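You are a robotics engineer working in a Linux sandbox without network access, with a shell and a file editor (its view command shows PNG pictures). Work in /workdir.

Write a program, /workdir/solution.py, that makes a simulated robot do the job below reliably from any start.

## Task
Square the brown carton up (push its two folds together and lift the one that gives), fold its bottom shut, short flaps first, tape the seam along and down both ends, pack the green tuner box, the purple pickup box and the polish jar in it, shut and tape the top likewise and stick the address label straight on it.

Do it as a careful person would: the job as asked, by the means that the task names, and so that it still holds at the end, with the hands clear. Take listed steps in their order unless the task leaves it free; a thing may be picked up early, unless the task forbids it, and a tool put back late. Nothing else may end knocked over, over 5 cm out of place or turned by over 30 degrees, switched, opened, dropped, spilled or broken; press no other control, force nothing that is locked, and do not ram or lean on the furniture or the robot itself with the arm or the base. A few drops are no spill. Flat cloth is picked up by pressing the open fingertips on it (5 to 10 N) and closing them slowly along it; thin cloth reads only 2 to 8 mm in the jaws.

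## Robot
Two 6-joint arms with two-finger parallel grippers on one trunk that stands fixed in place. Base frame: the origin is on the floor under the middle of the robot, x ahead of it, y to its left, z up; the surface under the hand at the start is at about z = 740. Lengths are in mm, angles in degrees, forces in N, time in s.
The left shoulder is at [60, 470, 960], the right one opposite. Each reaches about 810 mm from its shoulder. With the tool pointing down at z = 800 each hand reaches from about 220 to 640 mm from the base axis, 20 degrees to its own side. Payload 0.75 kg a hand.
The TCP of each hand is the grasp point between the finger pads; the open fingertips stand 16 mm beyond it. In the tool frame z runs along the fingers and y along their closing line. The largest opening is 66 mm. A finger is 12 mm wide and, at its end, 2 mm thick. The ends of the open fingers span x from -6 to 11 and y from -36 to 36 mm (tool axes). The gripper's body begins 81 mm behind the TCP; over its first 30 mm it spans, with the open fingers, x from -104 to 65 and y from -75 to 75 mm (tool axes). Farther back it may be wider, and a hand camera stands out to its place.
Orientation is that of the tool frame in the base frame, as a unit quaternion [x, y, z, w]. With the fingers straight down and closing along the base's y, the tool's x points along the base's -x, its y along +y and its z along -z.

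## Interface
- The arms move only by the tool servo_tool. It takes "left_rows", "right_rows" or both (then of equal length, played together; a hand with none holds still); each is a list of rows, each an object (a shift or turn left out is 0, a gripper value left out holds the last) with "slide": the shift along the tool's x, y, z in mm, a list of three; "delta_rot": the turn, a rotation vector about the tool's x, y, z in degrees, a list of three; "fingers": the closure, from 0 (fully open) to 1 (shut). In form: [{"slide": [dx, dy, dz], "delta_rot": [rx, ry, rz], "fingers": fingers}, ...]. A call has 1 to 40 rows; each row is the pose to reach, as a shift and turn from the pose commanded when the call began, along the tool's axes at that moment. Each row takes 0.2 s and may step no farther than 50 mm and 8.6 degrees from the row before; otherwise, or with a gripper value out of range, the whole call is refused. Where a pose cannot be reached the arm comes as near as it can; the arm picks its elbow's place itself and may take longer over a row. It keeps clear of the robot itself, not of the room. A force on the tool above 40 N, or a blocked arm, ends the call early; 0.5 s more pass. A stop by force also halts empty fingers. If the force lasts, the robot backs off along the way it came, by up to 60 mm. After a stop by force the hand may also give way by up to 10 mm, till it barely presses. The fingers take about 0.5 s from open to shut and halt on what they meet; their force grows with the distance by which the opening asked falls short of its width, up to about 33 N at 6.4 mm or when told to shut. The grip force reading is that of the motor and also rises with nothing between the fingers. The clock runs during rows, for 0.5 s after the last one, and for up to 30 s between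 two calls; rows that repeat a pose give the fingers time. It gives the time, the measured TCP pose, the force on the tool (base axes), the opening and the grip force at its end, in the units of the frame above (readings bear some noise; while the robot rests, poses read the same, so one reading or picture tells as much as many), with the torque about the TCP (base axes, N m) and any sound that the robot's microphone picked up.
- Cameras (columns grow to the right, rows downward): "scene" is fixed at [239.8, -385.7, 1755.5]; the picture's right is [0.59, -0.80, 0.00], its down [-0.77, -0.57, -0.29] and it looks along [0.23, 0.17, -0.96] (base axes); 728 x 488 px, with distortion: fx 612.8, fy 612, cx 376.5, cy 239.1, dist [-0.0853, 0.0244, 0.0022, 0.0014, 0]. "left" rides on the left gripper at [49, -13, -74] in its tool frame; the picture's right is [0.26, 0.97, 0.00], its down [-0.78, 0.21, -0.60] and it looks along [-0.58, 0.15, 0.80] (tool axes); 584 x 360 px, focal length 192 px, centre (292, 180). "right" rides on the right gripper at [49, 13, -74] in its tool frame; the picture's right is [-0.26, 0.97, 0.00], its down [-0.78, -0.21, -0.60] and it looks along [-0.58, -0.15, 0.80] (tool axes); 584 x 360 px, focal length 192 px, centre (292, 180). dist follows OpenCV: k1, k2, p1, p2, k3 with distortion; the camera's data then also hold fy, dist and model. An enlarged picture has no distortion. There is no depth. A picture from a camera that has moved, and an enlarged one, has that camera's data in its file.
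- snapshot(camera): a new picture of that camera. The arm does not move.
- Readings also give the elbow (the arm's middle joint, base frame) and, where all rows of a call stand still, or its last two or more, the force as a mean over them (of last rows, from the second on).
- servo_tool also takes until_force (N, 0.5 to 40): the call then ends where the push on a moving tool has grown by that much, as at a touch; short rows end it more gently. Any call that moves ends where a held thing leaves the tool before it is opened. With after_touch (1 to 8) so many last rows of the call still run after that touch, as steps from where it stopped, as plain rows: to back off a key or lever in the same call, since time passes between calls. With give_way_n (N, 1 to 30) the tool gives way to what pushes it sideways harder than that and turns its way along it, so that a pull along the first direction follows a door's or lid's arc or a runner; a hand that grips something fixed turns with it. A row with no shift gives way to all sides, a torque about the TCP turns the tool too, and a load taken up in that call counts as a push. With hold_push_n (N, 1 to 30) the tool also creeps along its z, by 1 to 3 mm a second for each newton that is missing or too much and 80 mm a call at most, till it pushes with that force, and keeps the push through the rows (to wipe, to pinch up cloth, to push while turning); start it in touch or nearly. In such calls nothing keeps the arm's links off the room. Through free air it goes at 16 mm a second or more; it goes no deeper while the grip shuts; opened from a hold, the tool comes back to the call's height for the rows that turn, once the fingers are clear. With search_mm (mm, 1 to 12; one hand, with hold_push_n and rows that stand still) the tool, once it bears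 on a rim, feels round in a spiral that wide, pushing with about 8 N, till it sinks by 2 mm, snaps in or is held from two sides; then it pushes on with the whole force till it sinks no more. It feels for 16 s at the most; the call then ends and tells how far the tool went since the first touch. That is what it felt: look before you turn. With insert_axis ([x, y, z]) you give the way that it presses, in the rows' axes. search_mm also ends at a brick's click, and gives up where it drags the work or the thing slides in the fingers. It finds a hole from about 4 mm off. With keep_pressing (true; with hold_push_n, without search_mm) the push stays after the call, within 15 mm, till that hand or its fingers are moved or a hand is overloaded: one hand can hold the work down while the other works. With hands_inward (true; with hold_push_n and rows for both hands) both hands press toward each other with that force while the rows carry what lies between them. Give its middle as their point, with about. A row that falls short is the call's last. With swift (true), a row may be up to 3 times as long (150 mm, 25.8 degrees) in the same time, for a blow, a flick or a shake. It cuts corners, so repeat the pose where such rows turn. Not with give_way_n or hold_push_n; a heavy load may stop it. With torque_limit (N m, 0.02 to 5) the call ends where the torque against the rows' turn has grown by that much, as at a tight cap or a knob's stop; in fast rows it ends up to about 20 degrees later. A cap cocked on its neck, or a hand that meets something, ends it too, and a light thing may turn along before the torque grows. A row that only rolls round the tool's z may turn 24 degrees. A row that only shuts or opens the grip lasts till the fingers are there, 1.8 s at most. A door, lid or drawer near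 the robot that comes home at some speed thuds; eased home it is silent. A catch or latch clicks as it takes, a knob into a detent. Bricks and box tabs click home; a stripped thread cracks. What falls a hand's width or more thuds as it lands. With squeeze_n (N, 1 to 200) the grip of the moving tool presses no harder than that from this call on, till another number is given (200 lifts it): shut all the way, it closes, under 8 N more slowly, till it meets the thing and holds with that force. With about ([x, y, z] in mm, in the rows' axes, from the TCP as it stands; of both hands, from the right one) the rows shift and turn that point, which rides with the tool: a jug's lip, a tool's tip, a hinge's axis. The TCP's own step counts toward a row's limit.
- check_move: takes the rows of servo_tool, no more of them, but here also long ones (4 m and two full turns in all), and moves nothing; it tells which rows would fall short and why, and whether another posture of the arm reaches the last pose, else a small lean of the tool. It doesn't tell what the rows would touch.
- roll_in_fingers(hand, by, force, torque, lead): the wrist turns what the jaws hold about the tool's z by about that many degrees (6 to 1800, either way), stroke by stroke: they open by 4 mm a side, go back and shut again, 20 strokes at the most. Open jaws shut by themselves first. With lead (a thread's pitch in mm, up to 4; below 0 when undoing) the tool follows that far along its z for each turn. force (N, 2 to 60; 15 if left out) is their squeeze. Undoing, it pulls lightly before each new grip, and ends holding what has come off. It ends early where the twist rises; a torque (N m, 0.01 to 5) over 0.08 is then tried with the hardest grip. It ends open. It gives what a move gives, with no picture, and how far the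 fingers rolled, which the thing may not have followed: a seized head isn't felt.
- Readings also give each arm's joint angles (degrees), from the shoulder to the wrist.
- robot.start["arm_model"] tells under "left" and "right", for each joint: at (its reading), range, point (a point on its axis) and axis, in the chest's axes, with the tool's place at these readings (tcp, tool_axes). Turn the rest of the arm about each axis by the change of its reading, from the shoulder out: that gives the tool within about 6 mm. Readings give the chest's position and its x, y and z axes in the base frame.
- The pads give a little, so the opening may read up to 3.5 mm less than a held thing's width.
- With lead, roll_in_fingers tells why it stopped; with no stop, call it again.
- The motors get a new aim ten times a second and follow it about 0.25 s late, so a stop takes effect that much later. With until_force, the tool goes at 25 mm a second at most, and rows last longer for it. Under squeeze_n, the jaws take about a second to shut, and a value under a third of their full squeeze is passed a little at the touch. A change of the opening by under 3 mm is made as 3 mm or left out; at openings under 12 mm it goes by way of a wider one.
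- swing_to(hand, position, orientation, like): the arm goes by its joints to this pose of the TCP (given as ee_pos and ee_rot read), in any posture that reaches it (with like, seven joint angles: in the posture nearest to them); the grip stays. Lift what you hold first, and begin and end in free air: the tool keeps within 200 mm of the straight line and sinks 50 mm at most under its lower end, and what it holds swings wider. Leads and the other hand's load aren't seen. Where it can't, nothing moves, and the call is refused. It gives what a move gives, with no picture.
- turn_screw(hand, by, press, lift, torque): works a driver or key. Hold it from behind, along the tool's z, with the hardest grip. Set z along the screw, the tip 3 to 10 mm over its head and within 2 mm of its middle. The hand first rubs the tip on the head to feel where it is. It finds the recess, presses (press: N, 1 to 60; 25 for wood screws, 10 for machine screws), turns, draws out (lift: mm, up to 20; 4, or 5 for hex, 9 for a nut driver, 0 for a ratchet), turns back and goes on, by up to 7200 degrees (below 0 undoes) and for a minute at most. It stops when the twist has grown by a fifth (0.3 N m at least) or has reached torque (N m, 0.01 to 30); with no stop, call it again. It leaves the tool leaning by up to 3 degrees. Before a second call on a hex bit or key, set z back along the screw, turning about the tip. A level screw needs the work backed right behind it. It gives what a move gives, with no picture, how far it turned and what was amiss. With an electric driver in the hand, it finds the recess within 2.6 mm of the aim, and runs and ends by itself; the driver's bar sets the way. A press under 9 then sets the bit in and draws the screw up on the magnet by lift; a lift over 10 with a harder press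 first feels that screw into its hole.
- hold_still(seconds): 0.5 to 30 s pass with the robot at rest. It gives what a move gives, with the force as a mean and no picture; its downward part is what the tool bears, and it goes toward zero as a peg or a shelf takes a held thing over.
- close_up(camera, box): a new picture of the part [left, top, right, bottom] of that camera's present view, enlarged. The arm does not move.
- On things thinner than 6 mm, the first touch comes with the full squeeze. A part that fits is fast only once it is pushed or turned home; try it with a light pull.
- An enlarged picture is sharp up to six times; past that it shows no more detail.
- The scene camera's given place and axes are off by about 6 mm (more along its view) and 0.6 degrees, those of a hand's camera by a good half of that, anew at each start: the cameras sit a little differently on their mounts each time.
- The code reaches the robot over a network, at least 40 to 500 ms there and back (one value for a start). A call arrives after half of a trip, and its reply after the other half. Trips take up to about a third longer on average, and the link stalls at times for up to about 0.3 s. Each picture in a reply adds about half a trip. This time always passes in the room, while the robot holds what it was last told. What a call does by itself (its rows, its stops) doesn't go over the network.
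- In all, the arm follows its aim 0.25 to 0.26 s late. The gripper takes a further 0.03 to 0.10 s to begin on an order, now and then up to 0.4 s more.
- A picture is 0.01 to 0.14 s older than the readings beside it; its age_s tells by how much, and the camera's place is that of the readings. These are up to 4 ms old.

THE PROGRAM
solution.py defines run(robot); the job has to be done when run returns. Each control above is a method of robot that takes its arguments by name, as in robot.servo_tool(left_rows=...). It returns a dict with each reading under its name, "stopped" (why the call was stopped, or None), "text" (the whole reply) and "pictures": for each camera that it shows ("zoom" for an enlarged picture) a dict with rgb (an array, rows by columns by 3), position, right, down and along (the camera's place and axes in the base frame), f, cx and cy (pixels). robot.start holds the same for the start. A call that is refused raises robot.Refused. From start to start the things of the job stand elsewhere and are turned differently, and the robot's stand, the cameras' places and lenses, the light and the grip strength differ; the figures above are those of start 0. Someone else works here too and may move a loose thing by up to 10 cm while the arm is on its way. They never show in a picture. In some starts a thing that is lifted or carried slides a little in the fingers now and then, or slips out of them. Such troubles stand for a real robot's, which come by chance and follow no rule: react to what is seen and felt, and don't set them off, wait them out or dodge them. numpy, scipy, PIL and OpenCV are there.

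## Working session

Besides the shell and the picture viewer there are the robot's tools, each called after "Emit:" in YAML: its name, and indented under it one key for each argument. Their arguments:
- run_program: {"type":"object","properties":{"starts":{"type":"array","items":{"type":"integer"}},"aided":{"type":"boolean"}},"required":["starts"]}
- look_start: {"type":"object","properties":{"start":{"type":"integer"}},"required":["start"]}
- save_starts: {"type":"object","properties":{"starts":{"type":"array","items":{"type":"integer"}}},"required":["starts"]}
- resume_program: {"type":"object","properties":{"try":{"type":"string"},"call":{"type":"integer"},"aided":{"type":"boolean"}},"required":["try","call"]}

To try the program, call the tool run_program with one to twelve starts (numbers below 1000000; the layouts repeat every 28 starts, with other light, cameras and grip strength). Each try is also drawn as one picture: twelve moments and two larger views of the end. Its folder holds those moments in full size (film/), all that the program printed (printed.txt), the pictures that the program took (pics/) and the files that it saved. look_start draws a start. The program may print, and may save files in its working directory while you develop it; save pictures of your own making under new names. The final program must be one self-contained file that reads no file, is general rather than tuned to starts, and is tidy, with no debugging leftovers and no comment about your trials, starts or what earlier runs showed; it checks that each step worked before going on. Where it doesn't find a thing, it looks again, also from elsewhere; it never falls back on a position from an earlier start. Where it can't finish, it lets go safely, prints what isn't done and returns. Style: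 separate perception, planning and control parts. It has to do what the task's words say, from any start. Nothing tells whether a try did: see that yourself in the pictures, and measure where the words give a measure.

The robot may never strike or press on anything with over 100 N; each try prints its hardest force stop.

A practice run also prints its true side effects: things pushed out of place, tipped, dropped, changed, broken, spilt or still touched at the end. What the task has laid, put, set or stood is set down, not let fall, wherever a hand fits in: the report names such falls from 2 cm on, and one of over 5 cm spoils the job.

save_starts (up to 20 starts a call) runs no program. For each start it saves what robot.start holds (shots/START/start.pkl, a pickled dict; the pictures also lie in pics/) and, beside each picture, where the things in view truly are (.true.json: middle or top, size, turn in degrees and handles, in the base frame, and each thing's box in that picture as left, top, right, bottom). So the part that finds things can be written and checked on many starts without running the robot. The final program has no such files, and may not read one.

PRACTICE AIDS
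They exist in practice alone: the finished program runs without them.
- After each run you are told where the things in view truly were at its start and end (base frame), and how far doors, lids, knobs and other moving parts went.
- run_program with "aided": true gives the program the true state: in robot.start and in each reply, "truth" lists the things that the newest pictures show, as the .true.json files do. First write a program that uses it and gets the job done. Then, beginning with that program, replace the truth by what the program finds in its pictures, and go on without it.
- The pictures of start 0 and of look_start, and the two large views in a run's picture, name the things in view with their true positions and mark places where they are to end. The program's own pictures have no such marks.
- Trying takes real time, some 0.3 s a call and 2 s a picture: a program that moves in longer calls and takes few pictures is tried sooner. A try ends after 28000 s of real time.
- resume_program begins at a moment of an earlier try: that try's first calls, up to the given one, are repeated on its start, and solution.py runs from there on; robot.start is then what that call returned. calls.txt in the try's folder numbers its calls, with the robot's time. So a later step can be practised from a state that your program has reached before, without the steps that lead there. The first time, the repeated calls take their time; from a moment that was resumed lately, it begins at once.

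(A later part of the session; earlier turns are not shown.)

```bash
cd /workdir; sed -n 1,300p dev/plan.py
```

```text
def grasps_of(name):
    """Tool poses on a thing that is to be packed, in its frame, each with what speaks against it."""
    jar = name == 'polish jar'
    return [(pose((along, 0, 26 + 0.3 * abs(lean)), rz(turn) @ ry(tilt) @ rot(X, lean) @ aim(-Z, Y)), abs(tilt) / 200 + abs(lean) / 40 + abs(along) / 150)
            for turn in range(0, 360, 20 if jar else 180) for tilt in (-30, -15, 0, 15, 30)
            for lean in ((0,) if jar else (-10, -5, 0, 5, 10)) for along in ((0,) if jar else (-28, 0, 28))]


def item_points(name):
    length, width, height = ITEMS[name]
    return lattice(np.linspace(-length / 2, length / 2, 5), (-width / 2, width / 2), (0, height))


def way_up(hand, T, held, blocks):
    """Poses that lift a thing, first out from under whatever stands too near."""
    ways = [[shifted(T, (*side, z)) for z in (12, 85)] for side in [(0, 0)] + [25 * direction(a)[:2] for a in range(0, 360, 45)]]
    return max(ways, key=lambda way: min(min(b.distance(apply(way[0], held)).min() for b in blocks), 12) + min(ease(hand, way), 10))


def above(T, height=105.0):
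    """The pose from which a hand comes down to a grasp."""
    return shifted(T, height * unit(Z - T[:3, 2]))


def pick_cost(hand, T, blocks):
    return strain(hand, [above(T), T]) + shortfall(clearance(line(above(T), T), blocks), 14, 3)


def jaws_level(R):
    """The nearest tool axes in which the jaws close on the level."""
    y = unit(R[:, 1] * (1, 1, 0))
    return aim(R[:, 2] - y * (y @ R[:, 2]), y)


def stop_pose(F, azimuth, flip):
    """The left hand's shut fingers on the table, as a stop for the flat carton's left fold."""
    way = direction(azimuth)
    return F @ tip_pose((-30, 131, 1), aim(leaning(way, 42), -way) @ rz(flip)) @ pose((-5, 0, 0))


def notch_pose(F, corner, preload=0.0, rise=0.0):
    """The right hand, open, with its lower fingertip in the lying carton's right fold."""
    R = aim(leaning(Y, 25), Y)
    tip = vec(-25, preload - LENGTH / 2, 2 + rise) + WIDTH * (rot(X, -corner) @ -Y)
    return F @ pose(tip - R @ vec(0, -33, 16), R)


def lying(F, corner):
    return Carton((*F[:2, 3], heading(F[:, 0]), corner, 0, 0, 0, 0))


def edge_points(solids):
    return np.vstack([np.linspace(s[i], s[j], 9) for s in solids for i, j in ((0, 3), (0, 4), (0, 2), (0, 1), (7, 6), (7, 5), (7, 3))])


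def room_for(carton, blocks):
    points = edge_points(carton.solids)
    return min(b.distance(points).min() for b in blocks)


OVERBENT = 134.0


STOPS = [(azimuth, flip) for azimuth in (-105, -90, -75, -60) for flip in (180, 0)]


def stop_cost(F, way, blocks):
    T = stop_pose(F, *way)
    wall = Block(F @ pose((0, 100, 100)), (274, 42, 160))
    return pick_cost('left', T, blocks) + shortfall(wall.distance(apply(T, BODY)).min(), 10, 2) + abs(way[0] + 90) / 100


def overbend_cost(F, slide, blocks):
    moved = F @ pose((0, 11 - slide, 0))
    return (shortfall(room_for(lying(moved, OVERBENT + 3), blocks), 20, 6) + 0.3 * (slide > 0) + slide / 300
            + strain('right', [notch_pose(moved, a) for a in (90, 115, OVERBENT)]))


def squarings(F, blocks):
    """Ways to square the carton, with their costs: how the left hand stands, and how far both hands then slide it to the right."""
    stops = {way: stop_cost(F, way, blocks) for way in STOPS}
    slides = {slide: overbend_cost(F, slide, blocks) for slide in (0, 25, 50, 75, 100)}
    return {(way, slide): a + b + strain('left', [stop_pose(F @ pose((0, -slide - 8, 0)), *way)])
            for way, a in stops.items() for slide, b in slides.items() if a + b < 20}


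def plan_flat(here, blocks):
    """The place to which the flat carton is best slid, so that the hands have room to square it and stand it up."""
    room = min(room_for(lying(here, 2), blocks), 20)

    def cost(F):
        on_the_way = min(room_for(lying(blend(here, F, t), 2), blocks) for t in (0.33, 0.67))
        total = (shortfall(on_the_way, room, room - 10) + shortfall(room_for(lying(F, 2), blocks), 30, 10)
                 + pick_cost('right', notch_pose(F, 2, -25), blocks) + shortfall(F[0, 3], 470, 400) + abs(heading(F[:, 0])) / 60)
        return total + 0.4 * (F is not here) + (min(squarings(F, blocks).values(), default=20) if total < 8 else 20)

    return best([here] + [place(x, y, turn) for x in range(335, 480, 20) for y in range(-280, -110, 20) for turn in (-10, 0, 10, 20)],
                cost, 'find room for the carton', 12)


def tipped(F, W, angle):
    """The frame in the middle of the carton, turned as the lying one's base, while it is tipped up from F and taken to W."""
    share = min(1.0, angle / 60)
    share *= share * (3 - 2 * share)
    a, late = np.radians(angle), np.radians(max(angle, 60))
    ahead = share * (88.5 * np.sin(late) - 136.5 * np.cos(late) - 88.5)
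    height = 136.5 * np.sin(a) + 88.5 * np.cos(a) + 2 * np.sin(2 * a) + min(2, angle / 3)
    return blend(F, W, share) @ pose((ahead, 0, height), ry(angle))


def tipping_pose(F, W, angle, grasp, back=0.0, turn=0.0):
    """A hand on a short bottom flap; grasp gives its side, the offset along it, the fingers' slope and their roll."""
    side, offset, slope, roll = grasp
    return tipped(F, W, angle) @ pose((-108 - back, side * (LENGTH + CARD) / 2, offset), level(0, slope + turn, roll))


def tipping_path(F, W, grasp):
    return ([tipping_pose(F, W, 0, grasp, 50)] + [tipping_pose(F, W, a, grasp) for a in range(0, 91, 10)]
            + [tipping_pose(F, W, 90, grasp, 25, -10), tipping_pose(F, W, 90, grasp, 52, -20)])


def standing(spot, z=Carton.BOTTOM_UP):
    return Carton((*spot, 90, 0, 0, 0, 0), z)


def plan_tipping(F, blocks):
    """Where the right hand stands the carton up, and by which grasp."""
    def cost(option):
        spot, grasp = option
        path = tipping_path(F, place(*spot), grasp)
        return (shortfall(max(ease('right', path, 0), ease('right', path, 1)), 20, 3) + shortfall(clearance(path, blocks + [TOP], 46), 20, 5)
                + shortfall(room[spot], 40, 20) + abs(spot[1] + 150) / 500 + abs(spot[2] - 45) / 200)

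    room = {spot: room_for(standing(spot), blocks) for spot in ((390, -170, 40), (390, -230, 40), (390, -230, 20), (360, -230, 40), (350, -230, 20))}
    grasps = [(side, offset, slope, 0) for side in (1, -1) for offset in (-20, 15, 50) for slope in (5, 12, 20, 28)]
    return best([(spot, grasp) for spot in room for grasp in grasps], cost, 'stand the carton up', 8)


def fingertip_pose(P, R, toward):
    """The tool pose that has at P that edge of the fingertips which meets first when they move in a direction."""
    return pose(np.asarray(P, float) - R @ vec(5 + 6 * np.clip(4 * R[:, 0] @ toward, -1, 1), 0, 16), R)


def reaching(U, point, way, toward=-Z):
    """A hand with its fingertips at a point of the frame U; way gives the fingers' azimuth, their slope and their roll."""
    return U @ fingertip_pose(point, level(*way), toward)


def on_flap(H, angle, height, along=0.0):
    """A point on the outside of a flap that is folded in by this angle."""
    return apply(H @ pose(R=rot(X, -angle)), (along, -CARD / 2, height))


def flap_pose(H, grasp, angle, turn, opening=CARD, height=62.0):
    """A hand astride a flap, the outer fingertip on it; grasp gives the place along the hinge, the lean along it and the roll."""
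    along, lean, roll = grasp
    turned = H[:3, :3] @ rot(X, -turn)
    return fingertip_pose(on_flap(H, angle, height, along) + opening / 2 * turned[:, 1],
                          turned @ rot(Y, lean) @ aim(-Z, Y) @ rz(roll), -turned[:, 2])


def fold_stages(pinched, end):
    """Rows of flap angle, hand's turn, opening and height that go on from a pinch: the jaws open, and one finger pushes."""
    first = [(pinched + 2, pinched, 0, 62), (pinched + 4, pinched - 2, 15, 61), (pinched + 6, pinched - 5, 25, 60)]
    return first + [(a, np.interp(a, (pinched + 9, 88), (pinched - 9, 0)), np.interp(a - pinched, (9, 22), (35, 56)), 58)
                    for a in np.linspace(pinched + 9, end, 10)]


def flap_block(carton, side, angle=0.0, depth=80.0):
    """A long flap, with the room on its outer side to this depth."""
    return Block(carton.hinge(side) @ pose(R=rot(X, -angle)) @ pose((0, (CARD - depth) / 2, FLAP / 2)), (LENGTH - 3, depth, FLAP))


def short_fold_cost(carton, side, grasp, blocks):
    H = carton.hinge(side)
    path = [flap_pose(H, grasp, 0, 0, height=107)] + [flap_pose(H, grasp, a, a) for a in (0, 16, 32, 48)]
    path += [flap_pose(H, grasp, *row) for row in fold_stages(48, SHORT_FOLD)[3::2]]
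    return (strain('right', path) + shortfall(clearance(path[3:], [flap_block(carton, s) for s in ('front', 'back')], 56), 10, 3)
            + shortfall(clearance(path, blocks, 30), 30, 10) + abs(grasp[1]) / 60)


SHORT_FOLD = 104.0
SHORT_GRASPS = [(along, lean, roll) for along in (-20, -10, 0, 10, 20) for lean in (-15, 0, 15) for roll in (0, 180)]
BACK_GRASPS = [(90, lean, 180) for lean in (42, 45, 48)]
HOLDS = [(-x, -lean, 0, 0) for x, lean in ((99, 34), (97, 38), (95, 42))]
FROM_ABOVE, FROM_THE_END = vec(0, 0, 73), vec(-50, 0, 12)
LEVERED, PINCH_FOLD = 24.0, 55.0

# From a pinch to pressing a long flap flat, in rows of the flap's angle, the hand's turn and the opening.
FLATTENING = [(56, 56, CARD), (61, 60, CARD), (62, 56, 8), (63, 49, 13), (64, 42, 18), (66, 34, 24), (68, 26, 30), (71, 18, 37),
              (75, 10, 43), (79, 3, 46)]
TILTING = [(83, -3, 48), (87, -9, 48), (91, -14, 48)]
SHUTTING = [(91, -14, 39), (91, -14, 30), (91, -13, 21), (91, -9, 12), (91, -4, 5), (91, 0, 0)]
STRADDLING = [(83, 0, 48), (87, 0, 48), (91, 0, 48)]
SURFACE = 5.75


def body_block(carton):
    return Block(carton.seam @ pose((0, 0, SURFACE - 54)), (247, 177, 108))


def crease_torque(angle, length):
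    """About what it takes, in N mm, to hold a flap of this length at an angle."""
    return (0.44 * np.maximum(angle, 0) + 5.6 * np.clip(angle / 10, 0, 1)) * length / 20


def lever_pose(H, grasp, turn, opening=22.0):
    """A hand astride the foot of the back flap, its inner fingertip on the left short flap."""
    return flap_pose(H @ pose((0, 20, -9)), grasp, 0, turn, -opening, 0)


def left_push(H, grasp, angle, radius=39.0, opening=40.0):
    """The inner fingertip on the outside of the left short flap, while the outer one passes outside the back flap."""
    return shifted(lever_pose(H, grasp, 0, opening), H[:3, :3] @ (ry(-angle) @ vec(6, opening - 34.25, radius) - ry(-100) @ vec(6, 0, 39)))


def low_pinch(H, grasp, angle, opening=CARD, back=0.0):
    """The left hand on the foot of the back flap; or with its outer finger lifted off that, and drawn back."""
    T = flap_pose(H, grasp, angle, angle, height=4) @ pose((0, 0, -back))
    return shifted(T, ((CARD - opening) / 3 + min(back / 3, 8)) * H[:3, :3] @ rot(X, -angle) @ Y)


def back_flap_path(carton, grasp):
    """The outline of the left hand's way as it folds the left flap and the back flap."""
    H = carton.hinge('back')
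    return ([flap_pose(H, grasp, 0, 0)] + [left_push(H, grasp, a, 62, 66) for a in (-20, 65)] + [left_push(H, grasp, a) for a in (15, 100)]
            + [low_pinch(H, grasp, *row) for row in ((LEVERED,), (PINCH_FOLD,), (PINCH_FOLD, 26, 60))])


def back_flap_cost(carton, grasp, blocks):
    path = back_flap_path(carton, grasp)
    body = np.vstack([apply(T, BODY) for T in path])
    return (strain('left', path) + shortfall(clearance(path, blocks + [TOP], 30), 25, 6) + (grasp[1] - 42) / 10
            + shortfall(min(b.distance(body).min() for b in (body_block(carton), flap_block(carton, 'front'))), 6, 0))


def high_pinch(H, grasp, angle, turn, opening=CARD):
    """A hand astride a long flap; the last of the grasp's values tells how far it swivels as it turns back."""
    P = pose(on_flap(H, angle, 60, grasp[0]))
    return P @ pose(R=rz(grasp[3] * np.clip(1 - turn / 50, 0, 1))) @ inv(P) @ flap_pose(H, grasp[:3], angle, turn, opening, 60)


def front_flap_path(carton, grasp):
    """The outline of the left hand's way as it folds the front flap; it ends with a fingertip on either side of the seam."""
    return [high_pinch(carton.hinge('front'), grasp, *row) for row in [(a, a) for a in range(0, 60, 12)] + FLATTENING[1::2] + STRADDLING[-1:]]


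def front_flap_cost(carton, grasp, blocks):
    path = front_flap_path(carton, grasp)
    return (strain('left', [shifted(path[0], carton.hinge('front')[:3, :3] @ FROM_THE_END)] + path)
            + shortfall(clearance(path, blocks + [TOP], 48), 25, 6) - grasp[1] / 100)


def pin_path(carton, pin):
    """The right hand's shut fingers push the right short flap down."""
    return [reaching(carton.seam, (*pin[:2], z), pin[2:]) for z in (110, 40, -5)]


def plan_pin(carton, blocks):
    flaps = [flap_block(carton, 'front')] + [flap_block(carton, 'back', a) for a in (0, 45, 90)]

    def cost(pin):
        path = pin_path(carton, pin)
        return (strain('right', path) + shortfall(clearance(line(path[0], path[2], 25), flaps, 0), 16, 3)
                + shortfall(clearance(path, blocks + [TOP], 0), 30, 10) + (-83 - pin[0]) / 40 + abs(pin[3] - 45) / 50)

    return best([(x, y, azimuth, down, roll) for x in (-83, -90) for y in (30, 40) for azimuth in (-20, -10, 0, 10)
                 for down in (30, 36, 42) for roll in (0, 180)], cost, 'hold the short flap down', 8)


def plan_high_pinch(carton, pin, blocks):
    H, front = carton.hinge('back'), [flap_block(carton, 'front', a, CARD) for a in (0, 30, 60, 80)]

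    def cost(grasp):
        path = [high_pinch(H, grasp, 50, 50) @ pose((0, 0, -55))] + [high_pinch(H, grasp, *row) for row in FLATTENING[1::3] + TILTING[::2] + SHUTTING[2::3]]
        return (strain('right', line(pin_path(carton, pin)[0], path[0], 80, 20) + path) + shortfall(clearance(path, blocks + [TOP], 48), 30, 10)
                + shortfall(min(b.distance(apply(T, BODY)).min() for T in path for b in (body_block(carton), front[0])), 16, 4)
                + shortfall(clearance(path[-1:], front, 0), 14, 4) - grasp[0] / 100)

    return best([(x, lean, pin[-1], swivel) for x in (-88, -97) for lean in (-45, -52, -60, -68) for swivel in (-25, -18, -10)],
                cost, 'press the back flap down', 8)


GUN_GRASP = pose((-80, -22.5, -3), ry(-38) @ np.diag([1.0, -1, -1]))

# The roller's way by the seam, in rows of x, z, the handle's lean, and the push along x and z.
GUN_SHOWN = [(-185, -20, -30), (-195, 20, -12), (-175, 30, -40)]
TAPE_START = [(-165, -52, -34, 0, 0), (-150, -52, -34, 0, 0)]
TAPE_UP = [(-135.5, -52, -34, 6, 0), (-135.5, -28, -30, 6, 2), (-135.5, -4, -26, 5, 3)]
TAPE_OVER = [(-134, 12, -22, 4, 4), (-130, 24, -15, 3, 4), (-115, 25, -10, 3, 0), (-100, 18, -10, 3, -8), (-40, 17, -12, 3, -10), (20, 17, -12, 3, -10)]
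TAPE_ALONG = [(45, 17, 8, 3, -10), (70, 17, 32, 3, -9), (100, 17, 58, 2, -8)]
TAPE_DOWN = [(135.5, 6, 59, 0, -5), (135.5, -8, 61, -2, -4), (135.5, -14, 61, -5, -3), (135.5, -35, 61, -6, -3), (135.5, -60, 56, -6, -3)]
TAPE_CUT = [(135.5, -63, 48, -6, -3), (136.5, -65, 42, -6, -3), (139, -66, 36, -6, -3), (141, -66, 30, -7, -3)]


def plan_gun(F, grasp):
    """The hand's pose on the lying gun, swivelled a little where the wrist needs that."""
    T = F @ pose(29 * Z) @ grasp
    options = {turn: pose(T[:3, 3], rz(turn) @ T[:3, :3]) for turn in (0, -5, 5, -10, 10, -14, 14)}
```

```bash
cd /workdir; sed -n 300,511p dev/plan.py
```

```text
    def cost(turn):
        T = options[turn]
        return strain('right', line(shifted(T, 120 * Z), T, 10)) + (turn / 16) ** 2

    return options[best(options, cost, 'reach the tape gun', 12)]


def gun_pose(U, x, z, lean, grasp=GUN_GRASP):
    """The tool pose that has the gun's roller at a point by the seam, its handle leaning toward the left end."""
    down = -(ry(lean) @ Z)
    R = np.column_stack([down, np.cross(Y, down), Y])
    return U @ pose(vec(x, 0, z) - R @ ROLLER, R) @ grasp


def gun_path(U, rows, grasp=GUN_GRASP):
    return [gun_pose(U, *row[:3], grasp) for row in rows]


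def gun_strain(path):
    """With the gun's weight in the hand, the elbow has to stay well bent."""
    qs = follow('right', path, postures('right', path[0])[0]) if ease('right', path) > 0 else None
    return 99.0 if qs is None else strain('right', path) + shortfall(qs[:, 2].min(), 62, 45)


def tape_cost(carton):
    return gun_strain(gun_path(carton.seam, TAPE_START[:1] + TAPE_OVER[1::2] + TAPE_ALONG + TAPE_DOWN[::2] + TAPE_CUT[-1:]))


def plan_steadying(carton, blocks):
    """Where the left hand presses on the back flap while the gun goes by."""
    path = gun_path(carton.seam, TAPE_OVER[-1:] + TAPE_ALONG + TAPE_DOWN[::2] + TAPE_CUT[-1:])
    path = route(path[0], path[1:], 20, 10)
    gun = [Block(T @ inv(GUN_GRASP) @ pose(middle), size) for T in path for size, middle in (((108, 108, 58), (0, 0, 0)), ((70, 60, 58), (85, -46, 0)))]

    def cost(option):
        T = reaching(carton.seam, (option[0], -68, SURFACE), option[1:])
        return (strain('left', [shifted(T, 40 * Z), T]) + shortfall(clearance([T], gun, 0), 20, 8) + shortfall(clearance([T], blocks, 0), 25, 8)
                + option[0] / 200 + (50 - option[2]) / 80)

    x, *way = best([(x, azimuth, down, roll) for x in (30, 55, 80) for azimuth in (130, 140, 150) for down in (30, 40, 50) for roll in (0,)],
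                   cost, 'steady the carton')
    return (x, -68, SURFACE), way


def plan_work(z, blocks, near):
    """The place where both hands can fold and tape the standing carton."""
    def cost(spot):
        carton = standing(spot, z)
        total = shortfall(room_for(carton, blocks), 40, 12) + shortfall(spot[0], 410, 380) + np.hypot(*np.subtract(spot[:2], near)) / 600
        for part in (lambda: min(back_flap_cost(carton, grasp, blocks) for grasp in BACK_GRASPS), lambda: tape_cost(carton),
                     lambda: min(front_flap_cost(carton, grasp, blocks) for grasp in HOLDS)):
            total += part() if total < 12 else 0
        return total

    spot = best([(x, y, turn) for x in (380, 400, 420, 440) for y in range(-220, -90, 20) for turn in (30, 37, 44, 51, 58)], cost, 'find room to work', 12)
    print('plan work', spot, '%.1f' % cost(spot))
    return spot


BALANCE = pose((0, 0, 15))


def carrying(M, hand, slope, roll):
    """A hand's open fingertips on an end wall; M is the carton's balance point, with z toward its open top."""
    inward = -SIDE[hand] * X
    R = level(heading(inward), slope, roll)
    edge = 6 * np.clip(4 * R[:, 0] @ inward, -1, 1) * level(heading(inward), 0, roll)[:, 0]
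    return M @ fingertip_pose(edge - 123.5 * inward, R, inward)


def turning_over(start, middle, end, sense):
    """The carton's balance point as it is lifted, rolled over and set down, with the hands' shares of their first and last slope."""
    lifted, turned = shifted(start, 36 * Z), middle @ pose(R=rot(X, 180))
    rows = [(T, -1, 0) for T in [start] + line(start, lifted, 9.1)]
    rows += [(blend(lifted, turned, t), t - 1, 0) for t in np.linspace(0, 1, 21)[1:]]
    rows += [(middle @ pose(R=rot(X, sense * a)), 0, 0) for a in np.linspace(180, 0, 33)[1:]]
    rows += [(blend(middle, shifted(end, 40 * Z), t), 0, t) for t in np.linspace(0, 1, 21)[1:]]
    return rows + [(shifted(end, z * Z), 0, 1) for z in (28, 18, 10, 4)]


def carrying_path(rows, hand, first, last, roll):
    """The pose that a hand comes from, its poses on the carton, and the pose that it leaves to."""
    path = [carrying(M, hand, a * first + b * last, roll) for M, a, b in rows]
    ends = [shifted(path[i], 45 * Z + 20 * SIDE[hand] * rows[i][0][:3, 0]) for i in (0, -1)]
    return ends[:1] + path + ends[1:]


def plan_turning(carton, blocks):
    """The carton's way as it is turned over, and each hand's first slope, last slope and roll."""
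    start = carton.frame @ pose(R=rot(X, 180)) @ BALANCE
    outline = apply(inv(BALANCE), edge_points(carton_solids(pose(), 90, [0] * 4, [90] * 4)))
    body = Block(inv(BALANCE) @ pose((0, 0, 41.5)), (247, 177, 190))

    def hand_cost(rows, hand, grasp):
        path = carrying_path(rows, hand, *grasp)
        own = min(body.distance(apply(inv(rows[i][0]) @ path[k], BODY)).min() for i, k in ((0, 1), (-1, -2)))
        return (shortfall(max(ease(hand, path, flip) for flip in (0, 1)), 20, 3) + shortfall(own, 20, 8)
                + shortfall(clearance(path, blocks + [TOP]), 25, 8) + (grasp[0] + grasp[1]) / 200)

    def plan(spot, turn, sense):
        rows = turning_over(start, place(*spot[:2], turn + 90, 948), standing(spot, Carton.TOP_UP).frame @ BALANCE, sense)
        total, grasps = shortfall(min(b.distance(apply(M, outline)).min() for b in blocks for M, _, _ in rows[8::4]), 25, 8), {}
        for hand in HANDS if total < 8 else ():
            offered = sorted([(a, b, roll) for a in (20, 32, 50) for b in (20, 35, 50) for roll in (0, 180)], key=lambda g: hand_cost(rows[::8], hand, g))
            cost, grasps[hand] = min((hand_cost(rows, hand, g), g) for g in offered[:4])
            total += cost
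        print('plan turn', spot, turn, sense, '%.1f' % total, grasps) if total < LOGGED else None
        return total, spot, rows, grasps

    spots = ((420, -130, 20), (420, -190, 25), (390, -180, 40), (390, -230, 25))
    return best([plan(spot, turn, sense) for spot in spots for turn in (0, 20) for sense in (1, -1)], lambda p: p[0], 'turn the carton over', 12)[1:]


FLOOR = TABLE + 8.3
PACKING = {'polish jar': (-58, 0), 'green tuner box': (48, 0), 'purple pickup box': (48, ITEMS['green tuner box'][2])}


def wall_blocks(carton):
    """The open carton's walls, with their flaps upright."""
    return [Block(carton.frame @ F @ pose((0, 0, FLAP / 2)), (length, CARD, WALL + FLAP + 2)) for F, length in wall_frames(90)]


def packed_frame(carton, name, turn):
    x, height = PACKING[name]
    return place(*apply(carton.frame, (x, 0, 0))[:2], heading(carton.frame[:, 0]) + turn, FLOOR + height)


def packing_path(T):
    return [shifted(T, z * Z) for z in (225 - (T[2, 3] - FLOOR - 26), 110, 75, 40, 0)]


def packing_cost(hand, T, blocks):
    path = packing_path(T)
    return strain(hand, path) + shortfall(clearance(path[1:], blocks), 10, 2)


def packings(hand, carton, name, blocks):
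    """The grasps by which a thing can be set in the carton: each with its cost and the thing's turn there."""
    out, known = [], {}
    for grasp, cost in grasps_of(name):
        if abs(grasp[2, 1]) < 0.01:
            turns = [t - heading(grasp[:3, 1]) for t in (90, 270)]
            poses = [packed_frame(carton, name, t) @ grasp for t in turns]
            for T in poses:
                key = tuple(T.round(2).ravel() + 0.0)
                known[key] = known[key] if key in known else packing_cost(hand, T, blocks)
            out.append(min(((grasp, cost + known[tuple(T.round(2).ravel() + 0.0)], t) for T, t in zip(poses, turns)), key=lambda o: o[1]))
    return [option for option in out if option[1] < 6]


ON_FEEDER = pose((-60, 0, FEEDER[2]))


def label_pose(F, pinch, slope, back=0.0, up=0.0):
    """The left hand's fingertips, one above the other, on a label; pinch gives their place along its edge, their azimuth and roll."""
    along, azimuth, roll = pinch
    return F @ fingertip_pose(vec(-14, along, up) - back * direction(azimuth), level(azimuth, slope, roll), Z)


def peeling_path(F, pinch, slope):
    return [label_pose(F, pinch, slope, *step) for step in ((40, 70), (35, 6), (0, 0), (4, 10), (14, 26), (35, 70))]


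def laying_path(F, pinch, slope):
    """The label's far edge touches down first; then the fingertips come down round it, and slide out."""
    far = ((cuboid(LABEL) - (-14, pinch[0], 0)) @ direction(pinch[1])).max()
    drop, short = far * np.sin(np.radians(slope)), far * (1 - np.cos(np.radians(slope)))
    return [label_pose(F, pinch, slope, *step)
            for step in ((0, 90), (-short, drop + 12), (-short, drop), (-short / 4, drop / 2), (0, 4), (30, 9), (45, 60))]


def label_place(carton, shift):
    return carton.seam @ pose((shift, -42, SURFACE), rz(180))


def plan_label(feeder, carton, blocks):
    """The pinch on the label, the hand's slope at the feeder and at the carton, and the label's shift from the carton's middle."""
    body = body_block(carton)

    def taking(pinch, slope):
        path = peeling_path(feeder.frame @ ON_FEEDER, pinch, slope)
        return strain('left', path) + slope / 60 + shortfall(clearance(path, blocks + [body, TOP], 30), 14, 4), slope

    def laying(pinch, slope, shift):
        path = laying_path(label_place(carton, shift), pinch, slope)
        return (strain('left', path) + shortfall(clearance(path, blocks + feeder.blocks, 0), 14, 4) + slope / 60 + shift / 60
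                + shortfall(body.distance(apply(path[4], BODY)).min(), 8, 2)), slope, shift

    def plan(pinch):
        take = min(taking(pinch, slope) for slope in (12, 18, 26, 34))
        lay = min(laying(pinch, slope, shift) for slope in SLOPES_L for shift in (0, 14))
        return take[0] + lay[0] + abs(pinch[1]) / 80, pinch, take[1], *lay[1:]

    pinches = [(along, azimuth, roll) for along, azimuth in PINCHES for roll in (90, -90)]
    return best([plan(pinch) for pinch in pinches], lambda p: p[0], 'take the label', 12)[1:]


SLOPES_L = (18, 26, 34, 44)
PINCHES = ((0, 20), (0, 0), (0, -20), (10, -35), (20, -50), (20, -65))


def plan_dabbing(F, laid):
    """How the right hand stands to press the label on, clear of the left one."""
    left = arm_blocks('left', postures('left', laid)[0])[2:4]

    def cost(way):
        path = [reaching(F, (12, 0, z), way) for z in (110, 0)]
        return strain('right', path) + shortfall(clearance(path, left), 25, 8) + (70 - way[1]) / 50

    return best([(180, down, roll) for down in (45, 55, 65) for roll in (0, 180)], cost, 'press the label on', 12)
LOGGED=0
```

```bash
cd /workdir; sed -n 120,350p dev/base.py; cat dev/geo.py
```

```text
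        q4 = np.degrees(np.arctan2(k * M[1, 2], k * M[0, 2]))
        q6 = np.degrees(np.arctan2(k * M[2, 1], -k * M[2, 0]))
        out.append(vec(q1, q2, q3, -s * q4, q5, -s * q6))
    return out


def margin(q):
    return float(np.min(np.minimum(q - LOW, HIGH - q)))


def posture(hand, T):
    """The joint angles for a tool pose, with the wrist bent the usual way if its ranges allow."""
    for q in postures(hand, T):
        if margin(q) > 0:
            return q
    raise Trouble('the %s hand cannot reach' % hand)


def line(A, B, mm=30.0, deg=7.0):
    d, a = gap(A, B)
    n = max(1, int(np.ceil(max(d / mm, a / deg))))
    return [blend(A, B, (i + 1) / n) for i in range(n)]


class Trouble(Exception):
    """A step that did not work."""


def follow(hand, path, q):
    """The joint angles along a path for an arm that begins at q; None where it is out of reach."""
    out = []
    for T in path:
        qs = postures(hand, T)
        if not qs:
            return None
        q = min(qs, key=lambda c: np.abs(c - q)[3:].sum())
        out.append(q)
    return np.array(out)


STIFFNESS = vec(2.5, 5.0, 4.0, 1.0, 1.5, 0.5)


def torques(hand, q, loads):
    """Joint torques in N m from forces, each given as (link, point in the link's frame, force)."""
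    frames, s = links(hand, q), SIDE[hand]
    upper, fore, wrist, tool = frames
    axes = np.array([-s * Z, upper[:3, 1], upper[:3, 1], -s * fore[:3, 2], wrist[:3, 1], -s * tool[:3, 2]])
    points = np.array([F[:3, 3] for F in (upper, upper, fore, wrist, wrist, tool)])
    total = np.zeros(6)
    for link, point, force in loads:
        n = (2, 4, 5, 6)[link]
        total[:n] += (axes * np.cross(apply(frames[link], point) - points, force)).sum(1)[:n] / 1000
    return total


WEIGHTS = [(0, (20, 0, 205), -7.75 * Z), (1, (0, 0, 186), -7.16 * Z), (2, (0, 0, 46), -1.13 * Z), (3, (-5, 0, -90), -5.89 * Z)]


def refined(hand, q, position):
    """Joint readings, made to agree with the finer reading of the hand's position."""
    p = forward(hand, q)[:3, 3]
    J = np.column_stack([(forward(hand, q + 0.1 * e)[:3, 3] - p) / 0.1 for e in np.eye(6)])
    return q + J.T @ np.linalg.solve(J @ J.T + np.eye(3), np.asarray(position, float) - p)


class Arm:
    """One arm: where it truly is, where it is wanted, and the order that makes up for offsets, sag and friction."""

    def __init__(self, hand):
        self.hand = hand
        self.offset = np.zeros(6)
        self.bias = np.zeros(6)
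        self.drag = np.zeros(6)
        self.push, self.point, self.load = np.zeros(3), vec(0, 0, 16), []
        self.read = self.want = self.sent = None
        self.in_step = False

    @property
    def q(self):
        return self.read + self.offset

    @property
    def at(self):
        return forward(self.hand, self.q)

    @property
    def goal(self):
        return forward(self.hand, self.want)

    @property
    def lag(self):
        return self.goal[:3, 3] - self.at[:3, 3]

    def stay(self):
        self.want, self.sent, self.drag, self.push = self.q, forward(self.hand, self.read), np.zeros(6), np.zeros(3)
        self.in_step = False

    def order(self, q, drag, push):
        weight = torques(self.hand, q, WEIGHTS)
        sag = vec(0, 0.17, -0.1, 0, 0, 0) - vec(0, 0.25, 0, 0.79, 1.0, 0) * weight
        friction = vec(0.2, 0.56 + 0.07 * abs(weight[1]), 0.4, 0.23, 0.24, 0.2)
        effort = torques(self.hand, q, [(3, self.point, push)] + self.load) / STIFFNESS
        return np.clip(q - self.offset + sag + effort + self.bias + drag * friction, LOW + 0.3, HIGH - 0.3)

    def orders(self, qs, pushes):
        want, drag, out = self.want, self.drag, []
        for q, push in zip(qs, pushes):
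            drag = np.clip(drag + (q - want) / 0.25, -1, 1)
            want = q
            out.append((want, drag, push, forward(self.hand, self.order(q, drag, push))))
        return out


class Rig:
    """The two arms, driven by true poses."""

    def __init__(self, robot):
        self.robot = robot
        self.arm = {h: Arm(h) for h in HANDS}
        self.take(robot.start)
        for arm in self.arm.values():
            arm.stay()

    def take(self, reply):
        self.reply = reply
        for h, arm in self.arm.items():
            arm.read = refined(h, np.delete(np.array(reply[h + '_joint angles'], float), 2), reply[h + '_ee_pos'])
            arm.force = np.array(reply.get(h + '_mean force', reply[h + '_force']), float)
            arm.width = reply[h + '_grip_width']
        return reply

    def goal(self, hand):
        return self.arm[hand].goal

    def at(self, hand):
        return self.arm[hand].at

    def play(self, paths, fingers=None, **options):
        """Takes the hands through their poses, one pose a row."""
        joints = {}
        for h, path in paths.items():
            qs = follow(h, path, self.arm[h].want)
            if qs is None or min(margin(q) for q in qs) < 0 or np.abs(np.diff(np.vstack([self.arm[h].want, qs]), axis=0)).max() > 90:
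                print('unreachable', h, None if qs is None else np.vstack([self.arm[h].want, qs]).round().astype(int))
                raise Trouble('the %s hand cannot reach' % h)
            joints[h] = list(qs)
        return self.drive(joints, fingers, **options)

    def drive(self, joints, fingers=None, push=None, loose=False, **options):
        """Plays joint angles; push gives the force that a hand is to exert at the end, or one for each row."""
        n, plan = max(len(qs) for qs in joints.values()), {}
        for h, qs in joints.items():
            arm = self.arm[h]
            forces = np.asarray((push or {}).get(h, arm.push), float)
            forces = np.linspace(arm.push, forces, n + 1)[1:] if forces.ndim == 1 else forces
            plan[h] = arm.orders(qs + qs[-1:] * (n - len(qs)), forces)
        steps, grips, last = [], [], {h: self.arm[h].sent for h in plan}
        for i in range(n):
            k = max(len(line(last[h], plan[h][i][3], 48.0, 8.3)) for h in plan)
            steps += [{h: (*plan[h][i][:3], blend(last[h], plan[h][i][3], (j + 1) / k)) for h in plan} for j in range(k)]
            grips += [{h: {'fingers': float(np.ravel(f)[min(i, np.size(f) - 1)])} for h, f in (fingers or {}).items()}] * k
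            last = {h: plan[h][i][3] for h in plan}
        first = 0
        while first < len(steps):
            part, rows = steps[first:first + 40], {}
            for h in plan:
                moves = [inv(self.arm[h].sent) @ step[h][3] for step in part]
                rows[h + '_rows'] = [{'slide': D[:3, 3].tolist(), 'delta_rot': rotvec(D[:3, :3]).tolist(), **grip.get(h, {})}
                                     for D, grip in zip(moves, grips[first:])]
            reply = self.take(self.robot.servo_tool(**rows, **options))
            stop = reply['stopped']
            row = re.search(r'row (\d+)', stop or '')
            done = min(int(row.group(1)), len(part)) if row else len(part)
            first += done
            for h in plan:
                arm = self.arm[h]
                arm.want, arm.drag, arm.push, arm.sent = part[done - 1][h]
                if stop and (len(plan) == 1 or h in stop or not row):
                    arm.stay()
            if stop and not (loose and 'left the tool' in stop):
                break
        return reply

    def move(self, hand, *targets, mm=30.0, deg=7.0, fingers=None, push=None, **options):
        path = route(self.goal(hand), targets, mm, deg)
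        return self.play({hand: path}, None if fingers is None else {hand: fingers}, push=None if push is None else {hand: push}, **options)

    def touch(self, hand, way, distance, give=4.0, step=3.0):
        """Steps on from free air till the hand stays behind by give; tells whether it met something."""
        arm, way = self.arm[hand], unit(way)
        least = np.inf
        for _ in range(int(np.ceil(distance / step))):
            self.move(hand, shifted(arm.goal, step * way))
            least = min(least, arm.lag @ way)
            if self.reply['stopped'] or arm.lag @ way > least + give:
                return True
        return False

    def both(self, L, R, mm=30.0, deg=7.0, fingers=None, **options):
        ends = {'left': L, 'right': R}
        n = max(len(line(self.goal(h), T, mm, deg)) for h, T in ends.items())
        return self.play({h: [blend(self.goal(h), T, (i + 1) / n) for i in range(n)] for h, T in ends.items()}, fingers, **options)

    def grip(self, hand, closure, rows=3, **options):
        return self.drive({hand: [self.arm[hand].want] * rows}, {hand: closure}, **options)

    def swing(self, hand, q):
        arm = self.arm[hand]
        drag = np.clip((q - arm.q) / 0.25, -1, 1)
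        order = arm.order(q, drag, np.zeros(3))
        T = forward(hand, order)
        reply = self.take(self.robot.swing_to(hand=hand, position=T[:3, 3].tolist(), like=np.insert(order, 2, 0.0).tolist(),
                                              orientation=Rotation.from_matrix(T[:3, :3]).as_quat().tolist()))
        arm.want, arm.drag, arm.push, arm.sent, arm.in_step = q, drag, np.zeros(3), T, True
        if reply['stopped']:
            arm.stay()
        return reply

    def trim(self, hand):
        """In free air: takes what the arm still lags, as under a load, into its later orders."""
        arm = self.arm[hand]
        arm.bias = np.clip(arm.bias + arm.want - arm.q, -6, 6)


def route(A, targets, mm=30.0, deg=7.0):
    path = []
    for B in targets:
        path += line(A, B, mm, deg)
        A = B
    return path
def clearance(path, blocks, opening=66.0):
    points = hand_points(opening)
    points = np.vstack([apply(T, points) for T in path])
    return min([999.0] + [float(b.distance(points).min()) for b in blocks])


def ease(hand, path, flip=0):
    """How far, in degrees, an arm stays from its limits, its own body and a straight wrist along a path; below 0: out of reach."""
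    first = postures(hand, path[0])
    qs = follow(hand, path, first[flip]) if first else None
    if qs is None or min(margin(q) for q in qs) < 0.5:
        return -99.0
    points = np.vstack([apply(T, hand_points()) for T in path])
    own = np.hypot(points[:, 0] - 60, points[:, 1] - 470 * SIDE[hand]).min() - 95
    step = np.abs(np.diff(qs, axis=0)).max() if len(qs) > 1 else 0
    return min(min(margin(q) for q in qs), (qs[:, 2].min() - 18), 160 - qs[:, 2].max(), np.abs(qs[:, 4]).min() - 4,
               PLATFORM.distance(points).min() - 8, POST.distance(points).min(), own, 60 - step)


def way_round(hand, qa, qb, blocks, room=25.0, held=None):
    """Joint angles that take an arm from qa to qb clear of the obstacles."""
    points = hand_points() if held is None else np.vstack([hand_points(), held])
    blocks = blocks + [TOP, PLATFORM, POST, column(hand)]

    def free(q):
        _, fore, _, tool = links(hand, q)
        P = np.vstack([apply(tool, points), apply(fore, FOREARM)])
        return np.array([b.distance(P).min() for b in blocks]), tool[:3, 3]

    (ca, pa), (cb, pb) = free(qa), free(qb)

    def steps(a, b):
        n = int(np.ceil(np.max(np.abs(b - a) / (3, 3, 4, 6, 6, 6)))) + 1
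        return np.linspace(a, b, n + 1)[1:]

    def passable(a, b):
        qs = steps(a, b)
        for q in qs[np.argsort(np.arange(len(qs)) % 4, kind='stable')]:
            c, p = free(q)
            need = np.minimum(room, np.minimum(ca + 0.15 * np.linalg.norm(p - pa), cb + 0.15 * np.linalg.norm(p - pb)) - 3)
            if (c < need).any():
                return False
        return True

    def length(qs):
        return np.linalg.norm(np.diff(qs, axis=0) * (1, 1, 1, 0.6, 0.6, 0.4), axis=1).sum()

    if passable(qa, qb):
        return list(steps(qa, qb))
    rng = np.random.default_rng(0)
    low, high = vec(-25, -45, 20, -150, 8, -172), vec(115, 68, 150, 150, 122, 172)
    for spread in (0.5, 1.0, 1.6):
        near = [[q] + [v for v in (np.clip(q + spread * rng.normal((0, -14, 0, 0, -8, 0), (16, 14, 14, 14, 22, 14)), low, high)
                                   for _ in range(30)) if passable(q, v)] for q in (qa, qb)]
        for way in sorted(([qa, a, b, qb] for a in near[0] for b in near[1]), key=length)[:150]:
            if passable(way[1], way[2]):
                return [q for a, b in zip(way, way[1:]) if a is not b for q in steps(a, b)]
    raise Trouble('the %s arm finds no way round' % hand)


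def looking(hand, target, azimuth, down, distance, roll=0.0):
    """The pose in which a hand's camera sees a target beyond the fingertips, along the given direction."""
    R = level(azimuth, down, roll) @ ry(9)
    return pose(np.asarray(target, float) - distance * direction(azimuth, down) - R @ vec(49, -13 * SIDE[hand], -74), R)


def bearing(hand, point):
    return heading(np.asarray(point)[:2] - (60, 470 * SIDE[hand]))


def shortfall(value, enough, least):
    """0 where a margin is enough, 1 where it is the least that will do, and steeply more below that."""
    return (max(enough - value, 0) / (enough - least)) ** 2


def strain(hand, path):
    return shortfall(ease(hand, path), 20, 3)


def best(options, cost, what, limit=4.0):
    """The option of the least cost, which has to be under the limit."""
    value, option = min(((cost(o), o) for o in options), key=lambda pair: pair[0], default=(np.inf, None))
    if value > limit:
        raise Trouble('no way to %s' % what)
    return option
```

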